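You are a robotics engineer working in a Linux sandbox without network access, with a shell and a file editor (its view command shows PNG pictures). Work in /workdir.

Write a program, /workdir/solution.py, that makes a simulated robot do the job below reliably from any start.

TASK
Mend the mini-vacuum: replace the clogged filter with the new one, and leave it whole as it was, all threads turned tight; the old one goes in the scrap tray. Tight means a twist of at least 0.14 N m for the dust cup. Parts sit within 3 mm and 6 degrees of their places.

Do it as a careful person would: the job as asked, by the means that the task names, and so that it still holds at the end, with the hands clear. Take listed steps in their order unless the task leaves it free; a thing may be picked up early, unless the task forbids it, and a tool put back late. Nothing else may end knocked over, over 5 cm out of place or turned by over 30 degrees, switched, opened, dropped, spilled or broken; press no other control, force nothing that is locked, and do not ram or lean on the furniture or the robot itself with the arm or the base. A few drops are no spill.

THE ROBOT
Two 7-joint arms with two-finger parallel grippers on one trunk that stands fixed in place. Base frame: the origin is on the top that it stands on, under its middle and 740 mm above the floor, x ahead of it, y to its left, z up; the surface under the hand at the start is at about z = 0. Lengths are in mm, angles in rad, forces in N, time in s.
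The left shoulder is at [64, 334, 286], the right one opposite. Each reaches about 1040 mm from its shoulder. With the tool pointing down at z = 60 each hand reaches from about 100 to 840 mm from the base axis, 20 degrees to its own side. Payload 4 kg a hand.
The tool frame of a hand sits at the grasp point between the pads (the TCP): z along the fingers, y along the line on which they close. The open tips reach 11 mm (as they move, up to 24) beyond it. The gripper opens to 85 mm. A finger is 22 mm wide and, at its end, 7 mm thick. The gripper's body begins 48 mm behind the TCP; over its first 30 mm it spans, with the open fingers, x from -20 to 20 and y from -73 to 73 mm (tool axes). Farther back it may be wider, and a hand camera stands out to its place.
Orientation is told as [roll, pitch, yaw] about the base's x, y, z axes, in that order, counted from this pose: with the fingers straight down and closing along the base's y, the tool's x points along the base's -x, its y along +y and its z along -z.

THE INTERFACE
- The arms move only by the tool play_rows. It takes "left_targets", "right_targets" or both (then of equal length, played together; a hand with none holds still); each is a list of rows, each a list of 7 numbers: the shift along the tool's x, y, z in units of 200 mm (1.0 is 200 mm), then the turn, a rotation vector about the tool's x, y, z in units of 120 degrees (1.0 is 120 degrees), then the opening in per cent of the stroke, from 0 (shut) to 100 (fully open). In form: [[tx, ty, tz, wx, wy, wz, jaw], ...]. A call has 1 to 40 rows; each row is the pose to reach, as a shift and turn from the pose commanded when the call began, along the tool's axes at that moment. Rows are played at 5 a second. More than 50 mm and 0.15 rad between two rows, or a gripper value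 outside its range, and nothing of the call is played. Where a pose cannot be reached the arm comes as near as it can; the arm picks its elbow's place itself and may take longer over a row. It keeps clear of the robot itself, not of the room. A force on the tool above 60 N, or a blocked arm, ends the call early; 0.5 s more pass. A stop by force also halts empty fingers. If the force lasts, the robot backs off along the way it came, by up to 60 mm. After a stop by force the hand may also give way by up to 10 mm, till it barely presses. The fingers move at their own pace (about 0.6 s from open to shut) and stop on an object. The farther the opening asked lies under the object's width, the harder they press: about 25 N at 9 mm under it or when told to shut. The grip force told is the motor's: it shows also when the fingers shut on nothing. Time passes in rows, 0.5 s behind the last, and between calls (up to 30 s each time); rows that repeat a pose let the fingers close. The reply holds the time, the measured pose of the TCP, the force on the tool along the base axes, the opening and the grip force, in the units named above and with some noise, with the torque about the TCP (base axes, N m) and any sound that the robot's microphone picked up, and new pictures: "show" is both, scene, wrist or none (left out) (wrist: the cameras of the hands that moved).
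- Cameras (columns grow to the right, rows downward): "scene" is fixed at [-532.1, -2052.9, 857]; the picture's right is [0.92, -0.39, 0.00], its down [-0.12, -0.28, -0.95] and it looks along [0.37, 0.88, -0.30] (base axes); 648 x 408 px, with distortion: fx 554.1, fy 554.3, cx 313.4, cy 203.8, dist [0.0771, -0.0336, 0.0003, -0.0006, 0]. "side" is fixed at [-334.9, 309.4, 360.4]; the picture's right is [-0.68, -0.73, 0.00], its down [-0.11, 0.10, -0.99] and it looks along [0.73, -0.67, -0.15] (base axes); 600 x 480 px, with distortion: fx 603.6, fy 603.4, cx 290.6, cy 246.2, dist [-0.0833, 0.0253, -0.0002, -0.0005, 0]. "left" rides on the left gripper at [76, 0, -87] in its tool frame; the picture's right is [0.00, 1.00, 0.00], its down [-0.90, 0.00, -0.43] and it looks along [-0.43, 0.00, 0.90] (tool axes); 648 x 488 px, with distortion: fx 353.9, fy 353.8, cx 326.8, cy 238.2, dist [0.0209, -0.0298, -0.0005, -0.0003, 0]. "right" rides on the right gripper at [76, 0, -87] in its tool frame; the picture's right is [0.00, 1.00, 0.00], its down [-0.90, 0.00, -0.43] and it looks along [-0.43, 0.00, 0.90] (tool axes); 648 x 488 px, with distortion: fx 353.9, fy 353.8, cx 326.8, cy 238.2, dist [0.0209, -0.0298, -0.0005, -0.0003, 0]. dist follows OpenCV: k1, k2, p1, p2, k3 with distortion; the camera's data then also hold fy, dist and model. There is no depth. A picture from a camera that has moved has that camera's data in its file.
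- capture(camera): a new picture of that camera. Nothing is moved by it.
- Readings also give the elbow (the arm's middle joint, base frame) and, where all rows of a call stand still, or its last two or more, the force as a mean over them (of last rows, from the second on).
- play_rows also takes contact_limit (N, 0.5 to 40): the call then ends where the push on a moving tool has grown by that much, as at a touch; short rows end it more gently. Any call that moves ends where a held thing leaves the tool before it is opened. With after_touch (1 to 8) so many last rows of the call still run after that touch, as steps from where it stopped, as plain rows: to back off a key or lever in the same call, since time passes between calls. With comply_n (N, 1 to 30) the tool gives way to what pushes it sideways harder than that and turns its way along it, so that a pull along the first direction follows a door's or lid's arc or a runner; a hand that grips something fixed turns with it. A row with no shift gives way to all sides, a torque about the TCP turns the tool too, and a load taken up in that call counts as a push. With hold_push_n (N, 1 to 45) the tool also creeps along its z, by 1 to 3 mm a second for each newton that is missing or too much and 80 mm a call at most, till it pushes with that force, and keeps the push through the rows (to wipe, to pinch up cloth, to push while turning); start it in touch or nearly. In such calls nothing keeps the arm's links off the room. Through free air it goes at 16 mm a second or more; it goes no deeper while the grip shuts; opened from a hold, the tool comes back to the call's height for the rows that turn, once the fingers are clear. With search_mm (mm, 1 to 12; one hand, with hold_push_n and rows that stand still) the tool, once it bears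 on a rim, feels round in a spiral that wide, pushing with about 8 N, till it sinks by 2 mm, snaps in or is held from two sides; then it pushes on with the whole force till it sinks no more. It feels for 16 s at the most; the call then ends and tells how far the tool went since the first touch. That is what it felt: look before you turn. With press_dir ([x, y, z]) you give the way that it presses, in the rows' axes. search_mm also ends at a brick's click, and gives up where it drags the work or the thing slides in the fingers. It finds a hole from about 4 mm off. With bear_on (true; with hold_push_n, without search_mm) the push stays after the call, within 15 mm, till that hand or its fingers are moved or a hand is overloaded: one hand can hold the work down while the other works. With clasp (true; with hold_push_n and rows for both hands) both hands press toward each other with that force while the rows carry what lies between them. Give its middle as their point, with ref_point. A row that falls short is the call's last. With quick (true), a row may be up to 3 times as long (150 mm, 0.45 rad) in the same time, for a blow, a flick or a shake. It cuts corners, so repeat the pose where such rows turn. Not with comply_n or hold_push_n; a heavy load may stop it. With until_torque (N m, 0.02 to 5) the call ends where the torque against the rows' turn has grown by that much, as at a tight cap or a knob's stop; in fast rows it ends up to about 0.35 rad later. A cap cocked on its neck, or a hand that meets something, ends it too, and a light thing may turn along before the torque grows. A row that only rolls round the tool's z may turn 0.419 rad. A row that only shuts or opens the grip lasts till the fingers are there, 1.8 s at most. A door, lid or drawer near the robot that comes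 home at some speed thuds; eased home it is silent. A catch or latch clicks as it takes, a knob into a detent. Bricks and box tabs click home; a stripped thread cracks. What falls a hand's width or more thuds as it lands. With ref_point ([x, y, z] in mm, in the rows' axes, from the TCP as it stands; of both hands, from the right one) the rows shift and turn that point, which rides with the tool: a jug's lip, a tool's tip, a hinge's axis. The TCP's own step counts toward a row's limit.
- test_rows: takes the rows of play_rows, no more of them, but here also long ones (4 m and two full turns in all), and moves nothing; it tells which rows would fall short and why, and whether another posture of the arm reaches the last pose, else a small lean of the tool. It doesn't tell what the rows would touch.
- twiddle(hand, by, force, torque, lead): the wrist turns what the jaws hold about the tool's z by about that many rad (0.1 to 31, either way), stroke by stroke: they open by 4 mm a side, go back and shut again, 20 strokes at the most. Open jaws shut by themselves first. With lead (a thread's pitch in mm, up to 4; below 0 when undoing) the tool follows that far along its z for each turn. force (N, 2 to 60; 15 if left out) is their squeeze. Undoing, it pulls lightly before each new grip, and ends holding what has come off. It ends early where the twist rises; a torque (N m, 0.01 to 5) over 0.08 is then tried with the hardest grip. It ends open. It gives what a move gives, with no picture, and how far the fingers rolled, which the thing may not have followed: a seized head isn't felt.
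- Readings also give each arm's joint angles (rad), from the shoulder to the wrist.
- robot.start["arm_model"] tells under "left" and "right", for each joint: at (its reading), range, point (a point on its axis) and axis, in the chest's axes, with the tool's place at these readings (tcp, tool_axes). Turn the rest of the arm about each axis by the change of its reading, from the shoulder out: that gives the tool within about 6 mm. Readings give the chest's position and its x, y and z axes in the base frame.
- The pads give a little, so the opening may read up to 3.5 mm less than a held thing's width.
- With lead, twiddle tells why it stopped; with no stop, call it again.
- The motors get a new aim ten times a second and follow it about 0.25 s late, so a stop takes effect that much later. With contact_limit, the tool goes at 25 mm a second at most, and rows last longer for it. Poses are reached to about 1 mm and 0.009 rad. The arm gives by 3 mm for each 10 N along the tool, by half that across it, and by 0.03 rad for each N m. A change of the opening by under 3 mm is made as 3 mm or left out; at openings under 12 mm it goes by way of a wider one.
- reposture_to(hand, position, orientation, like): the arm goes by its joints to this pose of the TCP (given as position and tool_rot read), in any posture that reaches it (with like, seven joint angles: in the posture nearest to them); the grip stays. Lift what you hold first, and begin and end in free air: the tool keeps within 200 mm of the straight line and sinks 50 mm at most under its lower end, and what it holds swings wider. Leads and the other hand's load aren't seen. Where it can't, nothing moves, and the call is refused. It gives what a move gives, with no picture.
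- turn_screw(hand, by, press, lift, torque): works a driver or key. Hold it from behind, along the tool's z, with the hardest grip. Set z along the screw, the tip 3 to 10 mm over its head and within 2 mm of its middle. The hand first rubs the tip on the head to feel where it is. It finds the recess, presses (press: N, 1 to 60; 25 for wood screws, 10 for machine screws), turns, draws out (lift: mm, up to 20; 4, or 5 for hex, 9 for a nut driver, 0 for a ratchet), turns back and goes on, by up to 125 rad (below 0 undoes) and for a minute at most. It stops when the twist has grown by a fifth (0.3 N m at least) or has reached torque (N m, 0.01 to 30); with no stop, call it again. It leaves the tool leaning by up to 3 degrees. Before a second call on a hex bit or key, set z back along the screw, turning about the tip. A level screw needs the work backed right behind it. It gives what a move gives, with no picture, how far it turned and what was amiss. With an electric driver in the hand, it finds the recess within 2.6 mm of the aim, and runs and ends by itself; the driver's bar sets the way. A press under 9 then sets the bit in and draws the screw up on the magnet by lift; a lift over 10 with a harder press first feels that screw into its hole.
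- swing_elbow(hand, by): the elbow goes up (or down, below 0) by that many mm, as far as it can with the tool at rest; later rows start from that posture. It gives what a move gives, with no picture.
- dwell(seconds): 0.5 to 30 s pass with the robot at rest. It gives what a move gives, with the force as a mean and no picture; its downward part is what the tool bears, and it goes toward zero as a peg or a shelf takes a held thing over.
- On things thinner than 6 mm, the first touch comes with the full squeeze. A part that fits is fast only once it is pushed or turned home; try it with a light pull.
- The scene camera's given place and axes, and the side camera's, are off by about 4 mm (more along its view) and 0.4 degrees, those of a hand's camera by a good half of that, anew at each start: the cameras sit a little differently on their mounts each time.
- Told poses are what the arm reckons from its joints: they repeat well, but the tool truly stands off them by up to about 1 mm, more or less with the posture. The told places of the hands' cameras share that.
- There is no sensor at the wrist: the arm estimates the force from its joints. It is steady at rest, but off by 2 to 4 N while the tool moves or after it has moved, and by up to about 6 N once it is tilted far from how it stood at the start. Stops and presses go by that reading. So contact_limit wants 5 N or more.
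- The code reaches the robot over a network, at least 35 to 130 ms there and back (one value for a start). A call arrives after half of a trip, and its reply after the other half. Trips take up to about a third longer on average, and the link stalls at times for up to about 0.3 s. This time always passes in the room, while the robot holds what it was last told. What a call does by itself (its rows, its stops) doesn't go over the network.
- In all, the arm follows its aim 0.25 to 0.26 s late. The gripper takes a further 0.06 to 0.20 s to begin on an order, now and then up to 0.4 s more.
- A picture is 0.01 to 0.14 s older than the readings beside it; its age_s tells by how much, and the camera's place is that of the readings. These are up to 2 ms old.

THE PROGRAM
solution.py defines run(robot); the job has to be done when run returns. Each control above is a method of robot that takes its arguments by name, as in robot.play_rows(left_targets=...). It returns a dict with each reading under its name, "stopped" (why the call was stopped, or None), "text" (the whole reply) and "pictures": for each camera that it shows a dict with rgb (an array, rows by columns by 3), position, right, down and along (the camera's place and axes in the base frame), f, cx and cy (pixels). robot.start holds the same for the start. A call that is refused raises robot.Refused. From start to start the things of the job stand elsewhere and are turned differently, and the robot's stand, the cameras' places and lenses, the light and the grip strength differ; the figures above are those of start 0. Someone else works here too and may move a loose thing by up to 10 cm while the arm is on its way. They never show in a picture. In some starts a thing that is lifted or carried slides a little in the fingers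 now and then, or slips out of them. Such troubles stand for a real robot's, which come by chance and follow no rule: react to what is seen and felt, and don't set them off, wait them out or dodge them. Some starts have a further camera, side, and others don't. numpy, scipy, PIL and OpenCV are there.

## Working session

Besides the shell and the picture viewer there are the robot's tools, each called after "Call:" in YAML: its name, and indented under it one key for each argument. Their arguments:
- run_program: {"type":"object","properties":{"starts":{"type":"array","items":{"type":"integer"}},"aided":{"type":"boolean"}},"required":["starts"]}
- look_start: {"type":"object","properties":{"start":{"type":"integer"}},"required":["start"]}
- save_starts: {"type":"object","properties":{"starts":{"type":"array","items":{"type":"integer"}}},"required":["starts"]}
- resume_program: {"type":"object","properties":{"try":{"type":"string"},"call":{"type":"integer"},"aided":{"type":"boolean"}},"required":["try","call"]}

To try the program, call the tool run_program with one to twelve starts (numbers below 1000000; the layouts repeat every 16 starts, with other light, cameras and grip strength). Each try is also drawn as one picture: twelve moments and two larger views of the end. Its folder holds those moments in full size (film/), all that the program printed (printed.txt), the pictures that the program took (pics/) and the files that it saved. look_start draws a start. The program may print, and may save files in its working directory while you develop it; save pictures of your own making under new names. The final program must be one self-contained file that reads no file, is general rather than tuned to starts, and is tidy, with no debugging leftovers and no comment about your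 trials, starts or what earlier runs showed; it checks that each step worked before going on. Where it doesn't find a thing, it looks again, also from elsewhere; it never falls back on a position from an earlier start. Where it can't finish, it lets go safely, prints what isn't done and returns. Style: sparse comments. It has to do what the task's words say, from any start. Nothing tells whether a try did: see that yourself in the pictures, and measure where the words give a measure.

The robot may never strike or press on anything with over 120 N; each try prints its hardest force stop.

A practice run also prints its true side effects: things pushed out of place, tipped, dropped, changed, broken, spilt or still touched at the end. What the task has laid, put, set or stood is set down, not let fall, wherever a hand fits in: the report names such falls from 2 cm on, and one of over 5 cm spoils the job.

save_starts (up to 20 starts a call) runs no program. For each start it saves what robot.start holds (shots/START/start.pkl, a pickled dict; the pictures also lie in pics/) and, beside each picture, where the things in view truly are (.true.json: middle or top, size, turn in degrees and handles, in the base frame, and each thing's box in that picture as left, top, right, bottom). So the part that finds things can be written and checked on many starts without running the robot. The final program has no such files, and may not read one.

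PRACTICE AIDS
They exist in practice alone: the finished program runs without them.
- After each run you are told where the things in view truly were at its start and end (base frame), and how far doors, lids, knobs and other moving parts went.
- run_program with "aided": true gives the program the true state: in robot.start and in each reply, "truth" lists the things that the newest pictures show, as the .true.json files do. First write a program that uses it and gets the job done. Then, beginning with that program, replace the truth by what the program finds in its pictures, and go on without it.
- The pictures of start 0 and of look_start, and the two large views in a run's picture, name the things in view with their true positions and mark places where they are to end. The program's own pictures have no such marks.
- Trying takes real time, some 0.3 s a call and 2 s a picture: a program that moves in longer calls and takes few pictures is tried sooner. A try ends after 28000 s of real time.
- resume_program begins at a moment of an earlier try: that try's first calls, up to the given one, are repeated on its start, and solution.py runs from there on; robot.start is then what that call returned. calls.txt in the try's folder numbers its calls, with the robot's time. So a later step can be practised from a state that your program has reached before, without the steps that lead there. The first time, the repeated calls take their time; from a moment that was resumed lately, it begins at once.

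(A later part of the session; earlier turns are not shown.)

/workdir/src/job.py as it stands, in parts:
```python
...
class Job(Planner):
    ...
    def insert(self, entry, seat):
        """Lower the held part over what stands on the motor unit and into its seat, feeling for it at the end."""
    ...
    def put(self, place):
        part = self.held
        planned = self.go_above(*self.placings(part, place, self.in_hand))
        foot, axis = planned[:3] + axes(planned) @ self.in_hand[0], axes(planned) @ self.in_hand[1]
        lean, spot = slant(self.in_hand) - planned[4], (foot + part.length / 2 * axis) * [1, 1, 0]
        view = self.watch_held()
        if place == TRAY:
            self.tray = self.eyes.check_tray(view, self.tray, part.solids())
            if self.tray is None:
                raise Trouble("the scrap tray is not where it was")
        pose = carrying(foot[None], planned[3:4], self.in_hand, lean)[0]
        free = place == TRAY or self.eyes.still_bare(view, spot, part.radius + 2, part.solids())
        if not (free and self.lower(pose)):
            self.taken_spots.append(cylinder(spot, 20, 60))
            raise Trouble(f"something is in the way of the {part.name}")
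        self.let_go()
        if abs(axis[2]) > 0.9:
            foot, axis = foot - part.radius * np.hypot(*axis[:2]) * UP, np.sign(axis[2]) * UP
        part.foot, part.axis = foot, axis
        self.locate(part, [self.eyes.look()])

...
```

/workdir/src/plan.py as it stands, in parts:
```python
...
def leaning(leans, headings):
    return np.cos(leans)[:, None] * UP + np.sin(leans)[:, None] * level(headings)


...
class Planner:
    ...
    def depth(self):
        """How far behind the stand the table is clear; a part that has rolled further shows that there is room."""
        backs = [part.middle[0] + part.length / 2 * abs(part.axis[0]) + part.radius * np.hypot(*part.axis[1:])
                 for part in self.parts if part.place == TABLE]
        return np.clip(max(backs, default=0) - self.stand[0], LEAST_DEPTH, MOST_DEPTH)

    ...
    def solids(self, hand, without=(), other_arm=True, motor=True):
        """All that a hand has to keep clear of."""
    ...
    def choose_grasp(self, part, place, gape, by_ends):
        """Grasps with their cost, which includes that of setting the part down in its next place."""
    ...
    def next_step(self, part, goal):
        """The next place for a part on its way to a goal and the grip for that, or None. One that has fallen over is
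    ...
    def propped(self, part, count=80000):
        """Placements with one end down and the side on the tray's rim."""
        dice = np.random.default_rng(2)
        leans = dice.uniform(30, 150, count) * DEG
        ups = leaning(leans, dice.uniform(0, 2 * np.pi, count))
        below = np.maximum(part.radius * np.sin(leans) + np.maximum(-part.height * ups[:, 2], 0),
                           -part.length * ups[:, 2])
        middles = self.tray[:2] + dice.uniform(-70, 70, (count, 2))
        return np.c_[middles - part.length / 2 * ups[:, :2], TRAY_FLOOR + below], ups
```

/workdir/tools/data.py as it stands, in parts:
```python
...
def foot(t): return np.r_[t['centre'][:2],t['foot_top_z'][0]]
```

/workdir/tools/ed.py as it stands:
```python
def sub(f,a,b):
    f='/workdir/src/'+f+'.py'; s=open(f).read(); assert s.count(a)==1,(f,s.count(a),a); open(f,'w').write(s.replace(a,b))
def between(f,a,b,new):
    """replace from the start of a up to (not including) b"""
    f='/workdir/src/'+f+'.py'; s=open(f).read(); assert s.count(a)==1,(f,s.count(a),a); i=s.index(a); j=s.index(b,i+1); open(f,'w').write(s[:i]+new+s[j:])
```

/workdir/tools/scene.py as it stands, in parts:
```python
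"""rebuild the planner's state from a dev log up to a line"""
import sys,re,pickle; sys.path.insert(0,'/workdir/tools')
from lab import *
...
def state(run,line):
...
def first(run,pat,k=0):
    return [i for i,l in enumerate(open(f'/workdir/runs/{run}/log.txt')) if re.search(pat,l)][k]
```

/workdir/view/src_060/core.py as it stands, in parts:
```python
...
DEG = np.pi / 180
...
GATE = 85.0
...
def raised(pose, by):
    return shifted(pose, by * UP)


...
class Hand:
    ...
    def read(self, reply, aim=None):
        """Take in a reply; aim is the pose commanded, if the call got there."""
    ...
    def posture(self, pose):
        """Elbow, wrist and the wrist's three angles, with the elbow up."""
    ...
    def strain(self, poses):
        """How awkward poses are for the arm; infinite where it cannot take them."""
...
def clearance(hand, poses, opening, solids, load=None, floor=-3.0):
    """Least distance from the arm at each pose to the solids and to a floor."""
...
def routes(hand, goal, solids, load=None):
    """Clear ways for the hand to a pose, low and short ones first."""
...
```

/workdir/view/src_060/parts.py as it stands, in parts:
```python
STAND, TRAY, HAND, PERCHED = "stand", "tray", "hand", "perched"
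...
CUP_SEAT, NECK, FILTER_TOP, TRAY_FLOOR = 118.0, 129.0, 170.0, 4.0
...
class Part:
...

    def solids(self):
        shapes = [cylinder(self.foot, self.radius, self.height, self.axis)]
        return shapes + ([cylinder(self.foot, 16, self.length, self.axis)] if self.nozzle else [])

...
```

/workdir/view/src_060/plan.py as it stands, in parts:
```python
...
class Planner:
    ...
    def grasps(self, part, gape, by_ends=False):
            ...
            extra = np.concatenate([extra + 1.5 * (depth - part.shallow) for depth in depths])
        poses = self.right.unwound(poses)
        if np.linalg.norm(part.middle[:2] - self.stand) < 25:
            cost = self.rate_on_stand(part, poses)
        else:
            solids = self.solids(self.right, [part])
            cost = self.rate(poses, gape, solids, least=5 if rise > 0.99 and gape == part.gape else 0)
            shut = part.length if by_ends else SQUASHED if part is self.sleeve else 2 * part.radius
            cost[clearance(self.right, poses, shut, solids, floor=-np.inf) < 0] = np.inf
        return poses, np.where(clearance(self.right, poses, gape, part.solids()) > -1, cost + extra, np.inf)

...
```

```bash
cd /workdir; cp view/src_060/{plan,job}.py src/; cat > /tmp/e5.py <<'E'
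import sys; sys.path.insert(0,'/workdir/tools')
from ed import *
sub('plan','''            cost[clearance(self.right, poses, shut, solids, floor=-np.inf) < 0] = np.inf
''','''            for opening in (shut, (shut + gape) / 2):
                cost[clearance(self.right, poses, opening, solids, floor=-np.inf) < 0] = np.inf
''')
E
python3 /tmp/e5.py; grep -c graze src/plan.py src/job.py
cat > /tmp/r2.py <<'E'
import sys; sys.path.insert(0,'/workdir/tools')
from scene import *
run='061_start2'; line=first(run,'no clear way')
J,S,V,pic=state(run,line); r=J.right; r.read(S[pic]['reply']); p=J.shroud
print(r.aim[:3],r.aim[3:]/DEG,J.stand,p.foot,p.axis,J.depth())
st=J.next_step(p,STAND); print(st); r.jaw=st[1]
poses,cost=J.choose_grasp(p,*st); ok=np.flatnonzero(np.isfinite(cost)); sol=J.solids(r)
for i in ok[np.argsort(cost[ok])][:8]:
    g=raised(poses[i],GATE); t0=time.time()
    n=sum(1 for _ in zip(range(2),routes(r,g,sol)))
    cl=[clearance(r,g[None],85,[s],floor=-99)[0] for s in sol]; cl2=[clearance(r,g[None],st[1],[s],floor=-99)[0] for s in sol]
    print(poses[i][:3].round(),(poses[i][3:]/DEG).round(),'cost %.1f'%cost[i],'routes',n,'gate room %.1f (solid %d) at gape %.1f'%(min(cl),np.argmin(cl),min(cl2)),'roll %.2f'%r.posture(g)[4],'%.1fs'%(time.time()-t0))
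    print('     up',[round(float(clearance(r,raised(g,u)[None],85,sol)[0])) for u in (0,20,40,80,120,160,240)],[round(float(r.strain(raised(g,u))),1) for u in (0,20,40,80,120,160,240)])
E
python3 /tmp/r2.py 2>&1 | cut -c1-200 | head -24
```

```text
src/plan.py:0
src/job.py:0
[ 365.2 -231.2  118.5] [227.88   0.11] [ 230.2 -200.2] [ 366.5 -145.9    0. ] [0. 0. 1.] 193.0
('stand', 61.0, False)
[ 366. -146.   42.] [210.   0.] cost 0.3 routes 2 gate room 55.5 (solid 18) at gape 46.9 roll -0.02 0.0s
     up [56, 63, 68, 96, 111, 122, 186] [0.0, 0.0, 0.0, 0.0, 0.0, 0.0, 0.0]
[ 366. -146.   42.] [216.   0.] cost 0.3 routes 2 gate room 55.5 (solid 18) at gape 46.9 roll 0.09 0.0s
     up [56, 65, 68, 96, 106, 117, 186] [0.0, 0.0, 0.0, 0.0, 0.0, 0.0, 0.0]
[ 366. -146.   42.] [204.   0.] cost 0.3 routes 2 gate room 55.5 (solid 18) at gape 46.9 roll -0.12 0.0s
     up [56, 61, 68, 96, 116, 127, 186] [0.0, 0.0, 0.0, 0.0, 0.0, 0.0, 0.0]
[ 366. -146.   42.] [222.   0.] cost 0.3 routes 2 gate room 55.5 (solid 18) at gape 46.9 roll 0.19 0.0s
     up [56, 68, 68, 95, 105, 112, 186] [0.0, 0.0, 0.0, 0.0, 0.0, 0.0, 0.0]
[ 366. -146.   42.] [198.   0.] cost 0.3 routes 2 gate room 55.5 (solid 18) at gape 46.9 roll -0.23 0.0s
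     up [56, 60, 68, 96, 114, 126, 186] [0.0, 0.0, 0.0, 0.0, 0.0, 0.0, 0.0]
[ 366. -146.   42.] [228.   0.] cost 0.3 routes 2 gate room 55.5 (solid 18) at gape 46.9 roll 0.30 0.0s
     up [56, 71, 71, 92, 100, 107, 186] [0.0, 0.0, 0.0, 0.0, 0.0, 0.0, 0.0]
[ 366. -146.   42.] [234.   0.] cost 0.3 routes 2 gate room 55.5 (solid 18) at gape 46.9 roll 0.40 0.0s
     up [56, 75, 75, 87, 94, 106, 186] [0.0, 0.0, 0.0, 0.0, 0.0, 0.0, 0.0]
[ 366. -146.   42.] [192.   0.] cost 0.3 routes 2 gate room 55.5 (solid 18) at gape 46.9 roll -0.33 0.0s
     up [56, 59, 68, 95, 110, 121, 186] [0.0, 0.0, 0.0, 0.0, 0.0, 0.0, 0.0]
```

```bash
cd /workdir; grep -n -B5 "no clear way" runs/061_start2/log.txt | sed 's/ F\[[^]]*\]//' | cut -c1-190 | head -24; grep -c "no clear way" runs/05[3-9]*/log.txt | grep -v ":0"
```

```text
171-146 t264 R  grip<grasp p[365.2 -231.5 33.4] r[0.00 -0.00 -2.31] o20.8 ff25.8 q7 0.1
172-147 t266 R  comes_free<lift p[365.2 -231.5 48.3] r[0.00 -0.00 -2.31] o20.8 ff25.8 q7 0.1
173-148 t267 R  rise<lift p[365.2 -231.2 118.5] r[0.00 -0.00 -2.31] o20.8 ff25.8 q7 0.3
174-149 PIC#37 watch_held<lift foam sleeve [366, -229, 107] y-82 t0
175-   held foam sleeve 0.82 0.95 in[1.9 -0.3 33.9] slant-1.0 hand at[366.1 -229.6 84.6] ax[0.02 0.01 1.00] err[0.4 -0.3 -0.4] t0
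176:Trying again: there is no clear way for the right hand.
--
252-   search 12684 0.00 False
253-   search 100008 0.59 428.4 -381.8 21.5 | -0.88 0.48 0.00
254-   search 30000 0.00 False
255-   search 80000 0.00 False
256-   find mesh shroud True table at[428.4 -381.8 21.5] ax[-0.88 0.48 0.00] err[-1.0 -0.5 0.5] t90
257:Trying again: there is no clear way for the right hand.
258:Trying again: there is no clear way for the right hand.
259:Trying again: there is no clear way for the right hand.
--
284-    self.approach(part, plan, gape)
285-    ~~~~~~~~~~~~~^^^^^^^^^^^^^^^^^^
286-  File "solution.py", line 1384, in approach
287-    pose = self.go_above(*plan())
288-  File "solution.py", line 1189, in go_above
289:    raise NoWay("there is no clear way for the right hand")
290:<run_path>.NoWay: there is no clear way for the right hand
291:Stopped, because there is no clear way for the right hand.
runs/054_start559/log.txt:1
runs/056_start617/log.txt:1
```

```bash
cd /workdir; grep -n "foam\|Trying" runs/061_start2/log.txt | sed 's/ F\[[^]]*\]//' | cut -c1-190 | head -26; sed -n 98,112p runs/061_start2/log.txt | sed 's/ F\[[^]]*\]//' | cut -c1-170; for r in 054_start559 056_start617; do grep -B3 "no clear way" runs/$r/log.txt | cut -c1-170 | head -5; done
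```

```text
82:   locate foam sleeve 0.90 stand at[231.0 -200.0 118.0] err[1.0 0.0 0.0] t0
85:   locate foam sleeve 0.97 stand at[231.2 -199.8 118.0] err[1.2 0.2 0.0] t0
90:84 PIC#19 watch_held<lift foam sleeve [230, -200, 225] y-90 t0
91:   held foam sleeve 0.95 0.96 in[-1.3 -0.3 38.1] slant-0.6 hand at[230.0 -199.9 202.7] err[0.3 0.2 -0.3] t0
93:87 PIC#20 watch_held<put foam sleeve [366, -230, 108] y-72 t1
94:   held foam sleeve 0.95 0.95 in[-1.6 -0.4 38.4] slant-0.7 hand at[366.0 -230.3 84.7] err[0.1 -0.3 -1.3] t1
97:Trying again: the foam sleeve slipped out of the fingers.
101:93 PIC#21 overview<rounds foam sleeve [367, -229, 22] y-80 t0
117:   find foam sleeve True table at[366.9 -229.2 -4.2] ax[-0.01 -0.01 1.00] err[-0.2 -0.5 -4.2] t0
166:   locate foam sleeve 1.05 table at[366.1 -230.6 -4.2] ax[-0.01 -0.01 1.00] err[-1.0 -1.9 -4.2] t0
169:   locate foam sleeve 0.83 table at[365.9 -230.8 -4.2] ax[-0.01 -0.01 1.00] err[-1.2 -2.1 -4.2] t0
174:149 PIC#37 watch_held<lift foam sleeve [366, -229, 107] y-82 t0
175:   held foam sleeve 0.82 0.95 in[1.9 -0.3 33.9] slant-1.0 hand at[366.1 -229.6 84.6] ax[0.02 0.01 1.00] err[0.4 -0.3 -0.4] t0
176:Trying again: there is no clear way for the right hand.
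178:152 PIC#38 watch_held<put foam sleeve [282, -104, 107] y-22 t1
179:   held foam sleeve 0.91 0.91 in[2.0 -0.2 33.7] slant-1.0 hand at[282.6 -104.3 84.7] err[0.7 -0.2 -0.3] t1
185:157 PIC#39 put<set_aside foam sleeve [282, -104, 22] y-23 t0
186:   locate foam sleeve 1.18 table at[282.8 -103.8 0.0] err[0.8 0.2 0.0] t0
189:   locate foam sleeve 1.19 table at[282.8 -103.7 0.0] err[0.8 0.3 0.0] t0
192:   locate foam sleeve 1.13 table at[282.6 -103.8 0.0] err[0.6 0.2 0.0] t0
197:167 PIC#42 watch_held<lift foam sleeve [282, -104, 107] y-24 t0
198:   held foam sleeve 0.79 0.80 in[-0.6 -0.2 38.8] slant-1.0 hand at[282.2 -104.6 84.4] err[0.2 -0.3 -0.6] t0
200:170 PIC#43 watch_held<fit_on foam sleeve [209, -225, 226] y-78 t1
201:   held foam sleeve 0.94 0.94 in[-0.7 -0.2 39.0] slant-1.0 hand at[208.8 -225.6 203.0] err[-0.1 -0.6 -1.0] t1
210:176 PIC#44 watch_held<over_cap foam sleeve [230, -201, 188] y-76 t2
211:   held foam sleeve 0.97 0.99 in[-0.3 -0.2 40.3] slant0.7 hand at[230.9 -200.5 165.0] err[0.6 0.0 -1.0] t2
89 t166 R  grip<recover p[367.3 -229.9 104.8] r[0.00 0.01 -2.20] o53.6 ff0.1 q7 0.4
90 t167 R  rise<recover p[367.4 -229.9 123.6] r[0.00 0.01 -2.20] o53.6 ff0.1 q7 0.4
92 t171 R  travel<overview p[216.8 -183.8 380.6] r[0.01 -0.00 -0.41] o85.2 ff0.1 q7 2.2
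93 PIC#21 overview<rounds foam sleeve [367, -229, 22] y-80 t0
95 t174 R  travel<overview p[322.3 -141.0 379.2] r[-0.01 0.00 -1.98] o85.2 ff0.1 q7 0.5
96 PIC#22 overview<rounds 
98 t177 R  travel<overview p[363.6 -247.6 380.0] r[-0.00 0.00 2.73] o85.2 ff0.1 q7 -0.7
99 PIC#23 overview<rounds 
101 t180 R  travel<overview p[257.7 -288.5 380.1] r[-0.01 -0.00 1.16] o85.2 ff0.1 q7 -1.9
102 PIC#24 overview<rounds 
   search 39015 0.83 228.6 -347.2 0.0 | 0.06 1.00 0.00
   locate dust cup 0.81 table at[352.7 -328.6 0.0] err[-0.3 -0.6 0.0] t0
   locate mesh shroud 0.82 table at[366.5 -145.9 0.0] err[0.5 -0.9 0.0] t0
   locate new filter 0.79 table at[187.6 -133.7 0.0] err[-0.4 -0.7 0.0] t0
   search 11134 0.82 367.1 -230.1 0.0 | 0.00 0.00 1.00
138 t250 R  rise<lift p[219.9 -104.1 122.7] r[-0.00 0.00 -1.78] F[-0.4 1.6 0.0] o20.0 ff28.0 q7 0.1
139 PIC#34 watch_held<lift 
   held foam sleeve 0.64 0.81 in[-0.4 0.2 32.5] slant-0.9 hand at[220.0 -104.5 90.2] ax[0.00 0.02 1.00]
Trying again: there is no clear way for the right hand.
186 t368 R  rise<fit_on p[231.1 -197.8 244.4] r[0.00 0.06 2.08] F[0.7 -1.5 -0.7] o42.0 ff41.8 q7 -1.7
187 PIC#44 watch_held<fit_on 
   held mesh shroud 0.40 0.64 0.41 0.74 in[1.3 -0.1 34.3] slant-15.4 hand at[232.8 -200.5 210.2] ax[0.10 -0.19 0.98]
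Trying again: there is no clear way for the right hand.
```

```bash
cd /workdir; cat > /tmp/e6.py <<'E'
import sys; sys.path.insert(0,'/workdir/tools')
from ed import *
sub('parts','''    def solids(self):
        shapes''','''    def beneath(self, ups):
        """How far it reaches below its foot, with its axis along these directions."""
        rise, lean = ups[..., 2], np.hypot(ups[..., 0], ups[..., 1])
        return np.maximum(self.radius * lean + np.maximum(-self.height * rise, 0), -self.length * rise)

    def solids(self):
        shapes''')
sub('plan','''        leans = dice.uniform(30, 150, count) * DEG
        ups = leaning(leans, dice.uniform(0, 2 * np.pi, count))
        below = np.maximum(part.radius * np.sin(leans) + np.maximum(-part.height * ups[:, 2], 0),
                           -part.length * ups[:, 2])
        middles = self.tray[:2] + dice.uniform(-70, 70, (count, 2))
        return np.c_[middles - part.length / 2 * ups[:, :2], TRAY_FLOOR + below], ups
''','''        ups = leaning(dice.uniform(30, 150, count) * DEG, dice.uniform(0, 2 * np.pi, count))
        middles = self.tray[:2] + dice.uniform(-70, 70, (count, 2))
        return np.c_[middles - part.length / 2 * ups[:, :2], TRAY_FLOOR + part.beneath(ups)], ups
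''')
sub('plan','''        part.foot, part.axis = foot, axis
        if axis[2] > 0.99 and''','''        part.foot, part.axis = np.r_[foot[:2], max(foot[2], part.beneath(axis))], axis
        if axis[2] > 0.99 and''')
E
python3 /tmp/e6.py; sed -i "s/first(run,'no clear way')/first(run,'no clear way',1)/" /tmp/r2.py; python3 /tmp/r2.py 2>&1 | cut -c1-200 | head -14
```

```text
[ 199.6 -330.3  379.6] [61.31  0.11] [ 230.2 -200.2] [ 428.4 -381.8   21.5] [-0.88  0.48  0.  ] 208.4953208096323
('flat', 61.0, False)
[ 402. -367.   30.] [151.  10.] cost 19.4 routes 0 gate room 3.3 (solid 10) at gape 4.6 roll -0.29 2.1s
     up [3, 3, 3, 6, 24, 33, 80] [0.0, 0.0, 0.0, 0.0, 0.0, 0.0, 0.0]
```

```bash
cd /workdir && wc -l src/*.py && cat build.sh && awk 'length>120' src/{core,sight,parts,eyes,plan,job}.py | head
```

```text
  303 src/core.py
   90 src/dev.py
   15 src/exp.py
  111 src/eyes.py
   14 src/inject.py
  663 src/job.py
  111 src/parts.py
  321 src/plan.py
  274 src/sight.py
   24 src/truth_eyes.py
 1926 total
#!/bin/bash
# build.sh dev|final
cd /workdir/src
case $1 in
 dev) cat core.py sight.py parts.py eyes.py plan.py job.py dev.py ;;
 final) cat core.py sight.py parts.py eyes.py plan.py job.py ;;
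esac > ../solution.py
python3 -c "import ast;ast.parse(open('/workdir/solution.py').read())" && wc -l ../solution.py
```

```bash
cd /workdir && cat src/plan.py
```

```text
YAWS = np.arange(0, 360, 6) * DEG
TILTS = np.array([0, 10, -10, 20, -20, 30, -30, 40, -40, 50, -50]) * DEG
LYING_GRIPS = np.array([0.65, 0.8, 0.5, 0.3])
OVER_RIM = 17.0
SPARE = 5


def spread(points, yaws, tilts):
    """All poses with these TCP points, yaws and tilts."""
    points = np.atleast_2d(points)
    index, yaw, tilt = (each.ravel() for each in np.meshgrid(np.arange(len(points)), yaws, tilts, indexing="ij"))
    return np.c_[points[index], yaw, tilt]


def leaning(leans, headings):
    return np.cos(leans)[:, None] * UP + np.sin(leans)[:, None] * level(headings)


def slant(in_hand):
    """The tilt of the hand at which a part, held that way, is upright; nil for one held by its ends."""
    x, y, z = in_hand[1]
    return np.arctan2(-x, y * y - z)


def carrying(feet, yaws, in_hand, lean=0.0):
    """Poses that bring the foot of a held part to these points, with its axis leaning this far toward the yaws."""
    poses = np.c_[feet, yaws, np.full(len(feet), wrap(slant(in_hand) - lean))]
    poses[:, :3] -= axes(poses) @ in_hand[0]
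    return poses


def gripped(part, poses, by_ends):
    """Foot and axis of a part in the tool frame, once the fingers at these poses have centred and squared it."""
    tools = axes(poses)
    ups = unit(part.axis @ tools * ([0, 1, 0] if by_ends else [1, 0, 1]))
    middles = np.einsum("...ij,...i->...j", tools, part.middle - poses[..., :3]) * [1, 0, 1]
    return middles - part.length / 2 * ups, ups


def tip_height(poses, opening):
    return poses[..., 2] - fingertip(opening) * np.cos(poses[..., 4]) - 11 * abs(np.sin(poses[..., 4]))


def nearness(poses, pose):
    return np.exp(-np.linalg.norm((poses - pose) / [30, 30, 30, 0.4, 0.2], axis=1))


def possible(plan):
    return np.isfinite(plan[1]).any()


def outlook(plan, spare):
    """The cost of a plan if so many of its best poses should turn out to be out of the way."""
    return np.sort(plan[1])[spare:].min(initial=np.inf)


class Planner:
    """What is known of the workplace, and the choice of poses in it."""

    def __init__(self, robot):
        self.left, self.right = Hand(robot, "left"), Hand(robot, "right")
        self.eyes = Eyes(robot, self.right)
        self.cup = Part("dust cup", CUP_LOOK, 28, 86, CUP_SEAT, 85, nozzle=45)
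        self.shroud = Part("mesh shroud", SHROUD_LOOK, 21.5, 60, 118, 42, sway=15 * DEG)
        self.sleeve = Part("foam sleeve", sleeve_look(), 17.5, 44, 118, 38, sway=17 * DEG)
        self.old = Part("clogged filter", filter_look("tan", "brown", 1), 13, 60, 110, 50)
        self.new = Part("new filter", filter_look("white", "pale", 0.7), 13, 60, 110, 50)
        self.parts = [self.cup, self.shroud, self.sleeve, self.old, self.new]
        self.stand = self.tray = self.held = self.in_hand = None
        self.taken_spots, self.awkward_spots, self.standing_cost = [], [], {}

    def settle(self, part, foot, axis):
        """Note where a part is and what it rests on."""
        if part is self.sleeve and axis[2] < -0.5:
            foot, axis = foot + part.height * axis, -axis
        part.foot, part.axis = np.r_[foot[:2], max(foot[2], part.beneath(axis))], axis
        if axis[2] > 0.99 and np.linalg.norm(foot[:2] - self.stand) < 6 and -12 < foot[2] - part.seat < 5.5:
            part.place, part.foot, part.axis = STAND, np.r_[foot[:2], part.seat], UP
        elif part.middle[2] > part.length / 2 + 12:
            part.place = PERCHED
        elif self.tray is not None and tray_solid(self.tray)(part.middle * [1, 1, 0]) < -10:
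            part.place = TRAY
        else:
            part.place = TABLE

    def things(self, without=(), motor=True):
        """The solids of the vacuum, the tray and the parts."""
        foot = np.r_[self.stand, 0]
        found = [cylinder(foot, 24, NECK), cylinder(foot, 28, 118)] if motor else []
        if self.tray is not None:
            found.append(tray_solid(self.tray, hollow=True))
        return found + [solid for part in self.parts if part.place and part not in without for solid in part.solids()]

    def depth(self):
        """How far behind the stand the table is clear; a part that has rolled further shows that there is room."""
        backs = [part.middle[0] + part.length / 2 * abs(part.axis[0]) + part.radius * np.hypot(*part.axis[1:])
                 for part in self.parts if part.place == TABLE]
        return np.clip(max(backs, default=0) - self.stand[0], LEAST_DEPTH, MOST_DEPTH)

    def doubt(self, foot):
        """Far back, a drawing on a leaflet may pass for a part."""
        back = 0 if foot is None else foot[0] - self.stand[0]
        return 0.15 * (back > LEAST_DEPTH) + 0.3 * (back > MOST_DEPTH)

    def solids(self, hand, without=(), other_arm=True, motor=True):
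        """All that a hand has to keep clear of."""
        other = self.left if hand is self.right else self.right
        found = trunk() + [cylinder(hand.shoulder * [1, 1, 0], 57, 330)]
        if other_arm:
            found.append(balls(*other.body(other.pose, other.opening)))
        if self.stand is None:
            return found + [block((400, -200), (500, 900, 268))]
        return found + bench(self.stand, self.depth()) + self.taken_spots + self.things([self.held, *without], motor)

    def rate(self, poses, opening, solids, least=5.0):
        """Cost of working at each pose, coming down from above; infinite where it won't do."""
        hand = self.right
        cost = np.maximum(hand.strain(poses), hand.strain(raised(poses, GATE)))
        room = np.where(np.isfinite(cost) & (abs(poses[:, 4]) < 76 * DEG), np.inf, -np.inf)
        for up in (0, 40, GATE):
            fine = np.flatnonzero(room >= least)
            for batch in np.array_split(fine, len(fine) // 300 + 1):
                here = clearance(hand, raised(poses[batch], up), opening, solids, floor=-2 - least)
                room[batch] = np.minimum(room[batch], here)
        cost += np.where(room < least, np.inf, 3 * np.exp(-np.maximum(room - least, 0) / 9))
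        return cost + 2 * poses[:, 4] ** 2 + 0.8 * (abs(poses[:, 4]) > 0.1)

    def rate_on_stand(self, part, poses):
        """Cost of poses on the vacuum's axis, where the fingers work close to the neck."""
        stack = [other for other in self.parts if other.place == STAND] + [part]
        cost = self.rate(poses, part.gape, self.solids(self.right, stack, motor=False), least=0)
        return np.where(tip_height(poses, 2 * part.radius) > NECK + 1, cost, np.inf)

    def grasps(self, part, gape, by_ends=False):
        """Poses to grip a part at, with their cost."""
        rise, heading = part.axis[2], np.arctan2(part.axis[1], part.axis[0])
        if by_ends:
            skews, alongs = [90, 90], [part.length / 2]
        elif abs(rise) > 0.6:
            skews, alongs = [0, 0], [part.grip if rise > 0 else part.height - part.grip]
        else:
            skews, alongs = [0, 0, 18, 18, -18, -18] if abs(rise) < 0.2 else [0, 0], part.height * LYING_GRIPS
        yaws = YAWS if abs(rise) > 0.99 else heading + np.multiply(skews, DEG) + np.pi * np.arange(len(skews))
        tilts = [0] if part is self.cup and part.place == STAND else TILTS
        poses = spread(part.foot + np.outer(alongs, part.axis), yaws, tilts)
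        extra = np.repeat(np.arange(len(alongs)), len(yaws) * len(tilts))
        back = -axes(poses)[:, :, 2]
        aside = np.c_[unit(back - (back @ part.axis)[:, None] * part.axis), np.zeros((len(poses), 2))]
        if rise > 0.6:
            steep = poses[:, 4] > 0.5
            poses = np.vstack([poses, (poses + 7 * aside)[steep], (poses + 12 * aside)[steep]])
            extra = np.r_[extra, extra[steep] + 1.5, extra[steep] + 5]
        else:
            extra = extra + 8 * abs(axes(poses)[:, :, 1] @ part.axis)
            depths = [part.shallow] + [OVER_RIM] * (part.place == TRAY)
            poses = np.vstack([poses + depth * aside for depth in depths])
            extra = np.concatenate([extra + 1.5 * (depth - part.shallow) for depth in depths])
        poses = self.right.unwound(poses)
        if np.linalg.norm(part.middle[:2] - self.stand) < 25:
            cost = self.rate_on_stand(part, poses)
        else:
            solids = self.solids(self.right, [part])
            cost = self.rate(poses, gape, solids, least=5 if rise > 0.99 and gape == part.gape else 0)
            shut = part.length if by_ends else SQUASHED if part is self.sleeve else 2 * part.radius
            for opening in (shut, (shut + gape) / 2):
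                cost[clearance(self.right, poses, opening, solids, floor=-np.inf) < 0] = np.inf
        return poses, np.where(clearance(self.right, poses, gape, part.solids()) > -1, cost + extra, np.inf)

    def room(self, part, spots, place):
        """How far a part's side would be from other things at these spots; nil where no bare table was seen.
        Laid flat, it may cross a marking."""
        apart = np.min([solid(spots + 8 * UP) for solid in self.solids(self.right, [part])], 0)
        bare = self.eyes.bare(spots, part.radius + 2) > (0.65 if place == FLAT else 0.9)
        return (np.minimum(apart, tray_solid(self.tray)(spots)) - part.radius) * bare

    def free_spots(self, part, place):
        """Spots of bare table for a part, and how much each would crowd what is needed later."""
        spots = grid(self.stand + (10, -30), 182, 14)
        apart = self.room(part, spots, place)
        spots, crowding = spots[apart > 14], 2 * np.exp(-apart[apart > 14] / 20)
        needed = [(other.foot, 9 if other is self.new or other.axis[2] < 0.9 else 3)
                  for other in self.parts if other.place and other is not part]
        for point, weight in needed + [(self.tray, 5)] + [(spot, 12) for spot in self.awkward_spots]:
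            crowding += weight * np.exp(-np.linalg.norm(spots[:, :2] - point[:2], axis=1) / 55)
        return spots, crowding

    def placings(self, part, place, in_hand):
        """Poses that set a part, held that way, down in a place, with their cost."""
        held_at = slant(in_hand)
        if place == STAND:
            yaws = YAWS - part.spin
            poses = self.right.unwound(carrying(np.tile(np.r_[self.stand, part.seat], (len(yaws), 1)), yaws, in_hand))
            return poses, self.rate_on_stand(part, poses)
        if place == TRAY:
            lean = 90 * DEG * np.round(held_at / (90 * DEG)) if abs(held_at) > 1 else 0.0
            offsets = np.array([(x, y) for x in (0, -14, 14, -27, 27) for y in (0, -16, 16)
                                if not lean or abs(x) + abs(y) < 15])
            spots = np.r_[self.tray[:2], TRAY_FLOOR] + offsets @ level(self.tray[2] + np.array([0, np.pi / 2]))
            return self.landings(part, in_hand, spots, np.linalg.norm(offsets, axis=1) / 30, YAWS, lean, 5)
        spots, crowding = self.free_spots(part, place)
        if place == TABLE:
            plan = self.landings(part, in_hand, spots, crowding, YAWS[::3], 0.0, 10)
            if np.isfinite(outlook(plan, SPARE)) or not part.sway:
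                return plan
            return self.landings(part, in_hand, spots, crowding + 3, YAWS[::3], np.copysign(part.sway, held_at), 6)
        if place == INVERTED:
            return self.landings(part, in_hand, spots, crowding, YAWS[::3], np.pi, 10)
        lean = 0.0 if abs(in_hand[1][1]) > 0.5 else np.copysign(90 * DEG, held_at)
        poses, cost = self.landings(part, in_hand, spots, crowding, YAWS[::3], lean, 2)
        poses, cost = poses[np.isfinite(cost)], cost[np.isfinite(cost)]
        feet, ups = poses[:, :3] + axes(poses) @ in_hand[0], axes(poses) @ in_hand[1]
        if len(cost):
            steep = abs(held_at) > 105 * DEG
            anywhere = part is self.held or steep and part.axis[2] < -0.6
            cost += np.minimum(self.rate_lying(part, feet, ups, steep), 30 if anywhere else np.inf)
            for reach in (part.radius / 2, part.length - part.radius / 2):
                cost[self.room(part, feet + reach * ups - part.radius * UP, place) < 5] = np.inf
        return poses, cost

    def landings(self, part, in_hand, spots, extra, yaws, lean, least):
        """Poses that rest a held part on these spots with this lean, with their cost."""
        poses = carrying(np.repeat(spots, len(yaws), 0), np.tile(yaws, len(spots)), in_hand, lean)
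        ups = axes(poses) @ in_hand[1]
        middles = part.radius * np.hypot(ups[:, 0], ups[:, 1]) + part.length / 2 * abs(ups[:, 2])
        poses[:, :3] += middles[:, None] * UP - part.length / 2 * ups
        poses = self.right.unwound(poses)
        cost = self.rate(poses, part.gape_for(in_hand), self.solids(self.right, [part]), least)
        return poses, cost + np.repeat(extra, len(yaws))

    def rate_lying(self, part, feet, ups, steep):
        """Cost of standing a part up from where it would lie. After a steep grip, it is a gain already if the part
        can then be taken from straight above and laid down once more."""
        cost, solids = np.full(len(feet), np.inf), self.solids(self.right, [part])
        along = part.height * LYING_GRIPS[0]
        self.standing_cost[0] = 15 if steep else np.inf
        for tilt in [0, *TILTS[abs(TILTS) > 15 * DEG]]:
            turn = np.pi * (tilt > 0)
            if tilt not in self.standing_cost:
                up, _, above = axes(np.r_[0, 0, 0, turn, tilt])
                in_hand = -part.shallow * above - along * up, up
                self.standing_cost[tilt] = outlook(self.placings(part, TABLE, in_hand), 2 * SPARE)
            if np.isfinite(self.standing_cost[tilt]):
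                yaws = np.arctan2(ups[:, 1], ups[:, 0]) + turn
                poses = self.right.unwound(np.c_[feet + along * ups + part.shallow * UP, yaws, 0 * yaws + tilt])
                cost = np.minimum(cost, self.standing_cost[tilt] + self.rate(poses, part.gape, solids))
        return cost

    def choose_grasp(self, part, place, gape, by_ends):
        """Grasps with their cost, which includes that of setting the part down in its next place."""
        poses, cost = self.grasps(part, gape, by_ends)
        feet, ups = gripped(part, poses, by_ends)
        coarse = np.c_[feet / 4, ups * 12].round().astype(int)
        kinds = np.unique(coarse, axis=0, return_inverse=True)[1].ravel()
        total, tried, spare = np.full(len(poses), np.inf), set(), SPARE if place in ASIDE else 0
        for i in np.argsort(cost):
            if np.isinf(cost[i]) or np.isfinite(total).any() and cost[i] > cost[total.argmin()] + 1.5:
                break
            if kinds[i] not in tried:
                tried.add(kinds[i])
                same = kinds == kinds[i]
                plan = self.placings(part, place, (feet[i], ups[i]))
                total[same] = cost[same] + min(outlook(plan, spare), outlook(plan, 0) + 10 if place == FLAT else np.inf)
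        return poses, total

    def next_step(self, part, goal):
        """The next place for a part on its way to a goal and the grip for that, or None. One that has fallen over is
        first stood up, or laid so that it can be. The sleeve's ends are alike, so either may become its foot."""
        self.standing_cost = {}
        places = [goal, TABLE] if part.axis[2] > 0.6 else [TRAY] * (goal == TRAY) + [TABLE, FLAT]
        places += [INVERTED] * bool(part.axis[2] < -0.6)
        ends = [(part.foot, part.axis)]
        if part is self.sleeve and part.lean > 0.8:
            ends.append((part.foot + part.height * part.axis, -part.axis))
        for place, (gape, by_ends), end in product(dict.fromkeys(places), part.grips, ends):
            part.foot, part.axis = end
            if not (by_ends and place == TABLE) and possible(self.choose_grasp(part, place, gape, by_ends)):
                return place, gape, by_ends
        return None

    def blocker(self, part, goal):
        """The part that has to be moved before this one can be, and its next step."""
        others = [other for other in self.parts if other.place in (TABLE, TRAY) and other is not part]
        for other in sorted(others, key=lambda other: np.linalg.norm(other.middle - part.middle)):
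            place, other.place = other.place, None
            freed = self.next_step(part, goal)
            other.place = place
            step = freed and self.next_step(other, TABLE)
            if step:
                return other, step
        part.place = None
        raise Trouble(f"the hand cannot get at the {part.name}")

    def resting(self, part, centre):
        """Placements on the table or in the tray in which a part may be: upright, upside down, lying."""
        solids = trunk() + bench(self.stand, MOST_DEPTH) + self.things([part])
        for step, axis in ((4, UP), (4, -UP), (7, None)):
            spots = grid(centre, 280, step)
            spots = spots[np.min([solid(spots + part.radius * UP) for solid in solids], 0) > 0.3 * part.radius]
            if self.tray is not None:
                spots[tray_solid(self.tray)(spots) < 0, 2] = TRAY_FLOOR
            if axis is None:
                spots, ways = headed(spots + part.radius * UP, np.arange(0, 360, 15))
                yield spots - part.length / 2 * ways, ways
            else:
                yield spots + part.length * (axis[2] < 0) * UP, axis

    def perching(self, part, count=30000):
        """Placements on top of the motor unit, straight or askew."""
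        dice = np.random.default_rng(2)
        ups = leaning(75 * DEG * dice.random(count) ** 1.5, dice.uniform(0, 2 * np.pi, count))
        spots = self.stand + dice.normal(size=(count, 2)) * 6 - 12 * ups[:, :2]
        return np.c_[spots, part.seat + 60 * dice.random(count)], ups

    def propped(self, part, count=80000):
        """Placements with one end down and the side on the tray's rim."""
        dice = np.random.default_rng(2)
        ups = leaning(dice.uniform(30, 150, count) * DEG, dice.uniform(0, 2 * np.pi, count))
        middles = self.tray[:2] + dice.uniform(-70, 70, (count, 2))
        return np.c_[middles - part.length / 2 * ups[:, :2], TRAY_FLOOR + part.beneath(ups)], ups
```

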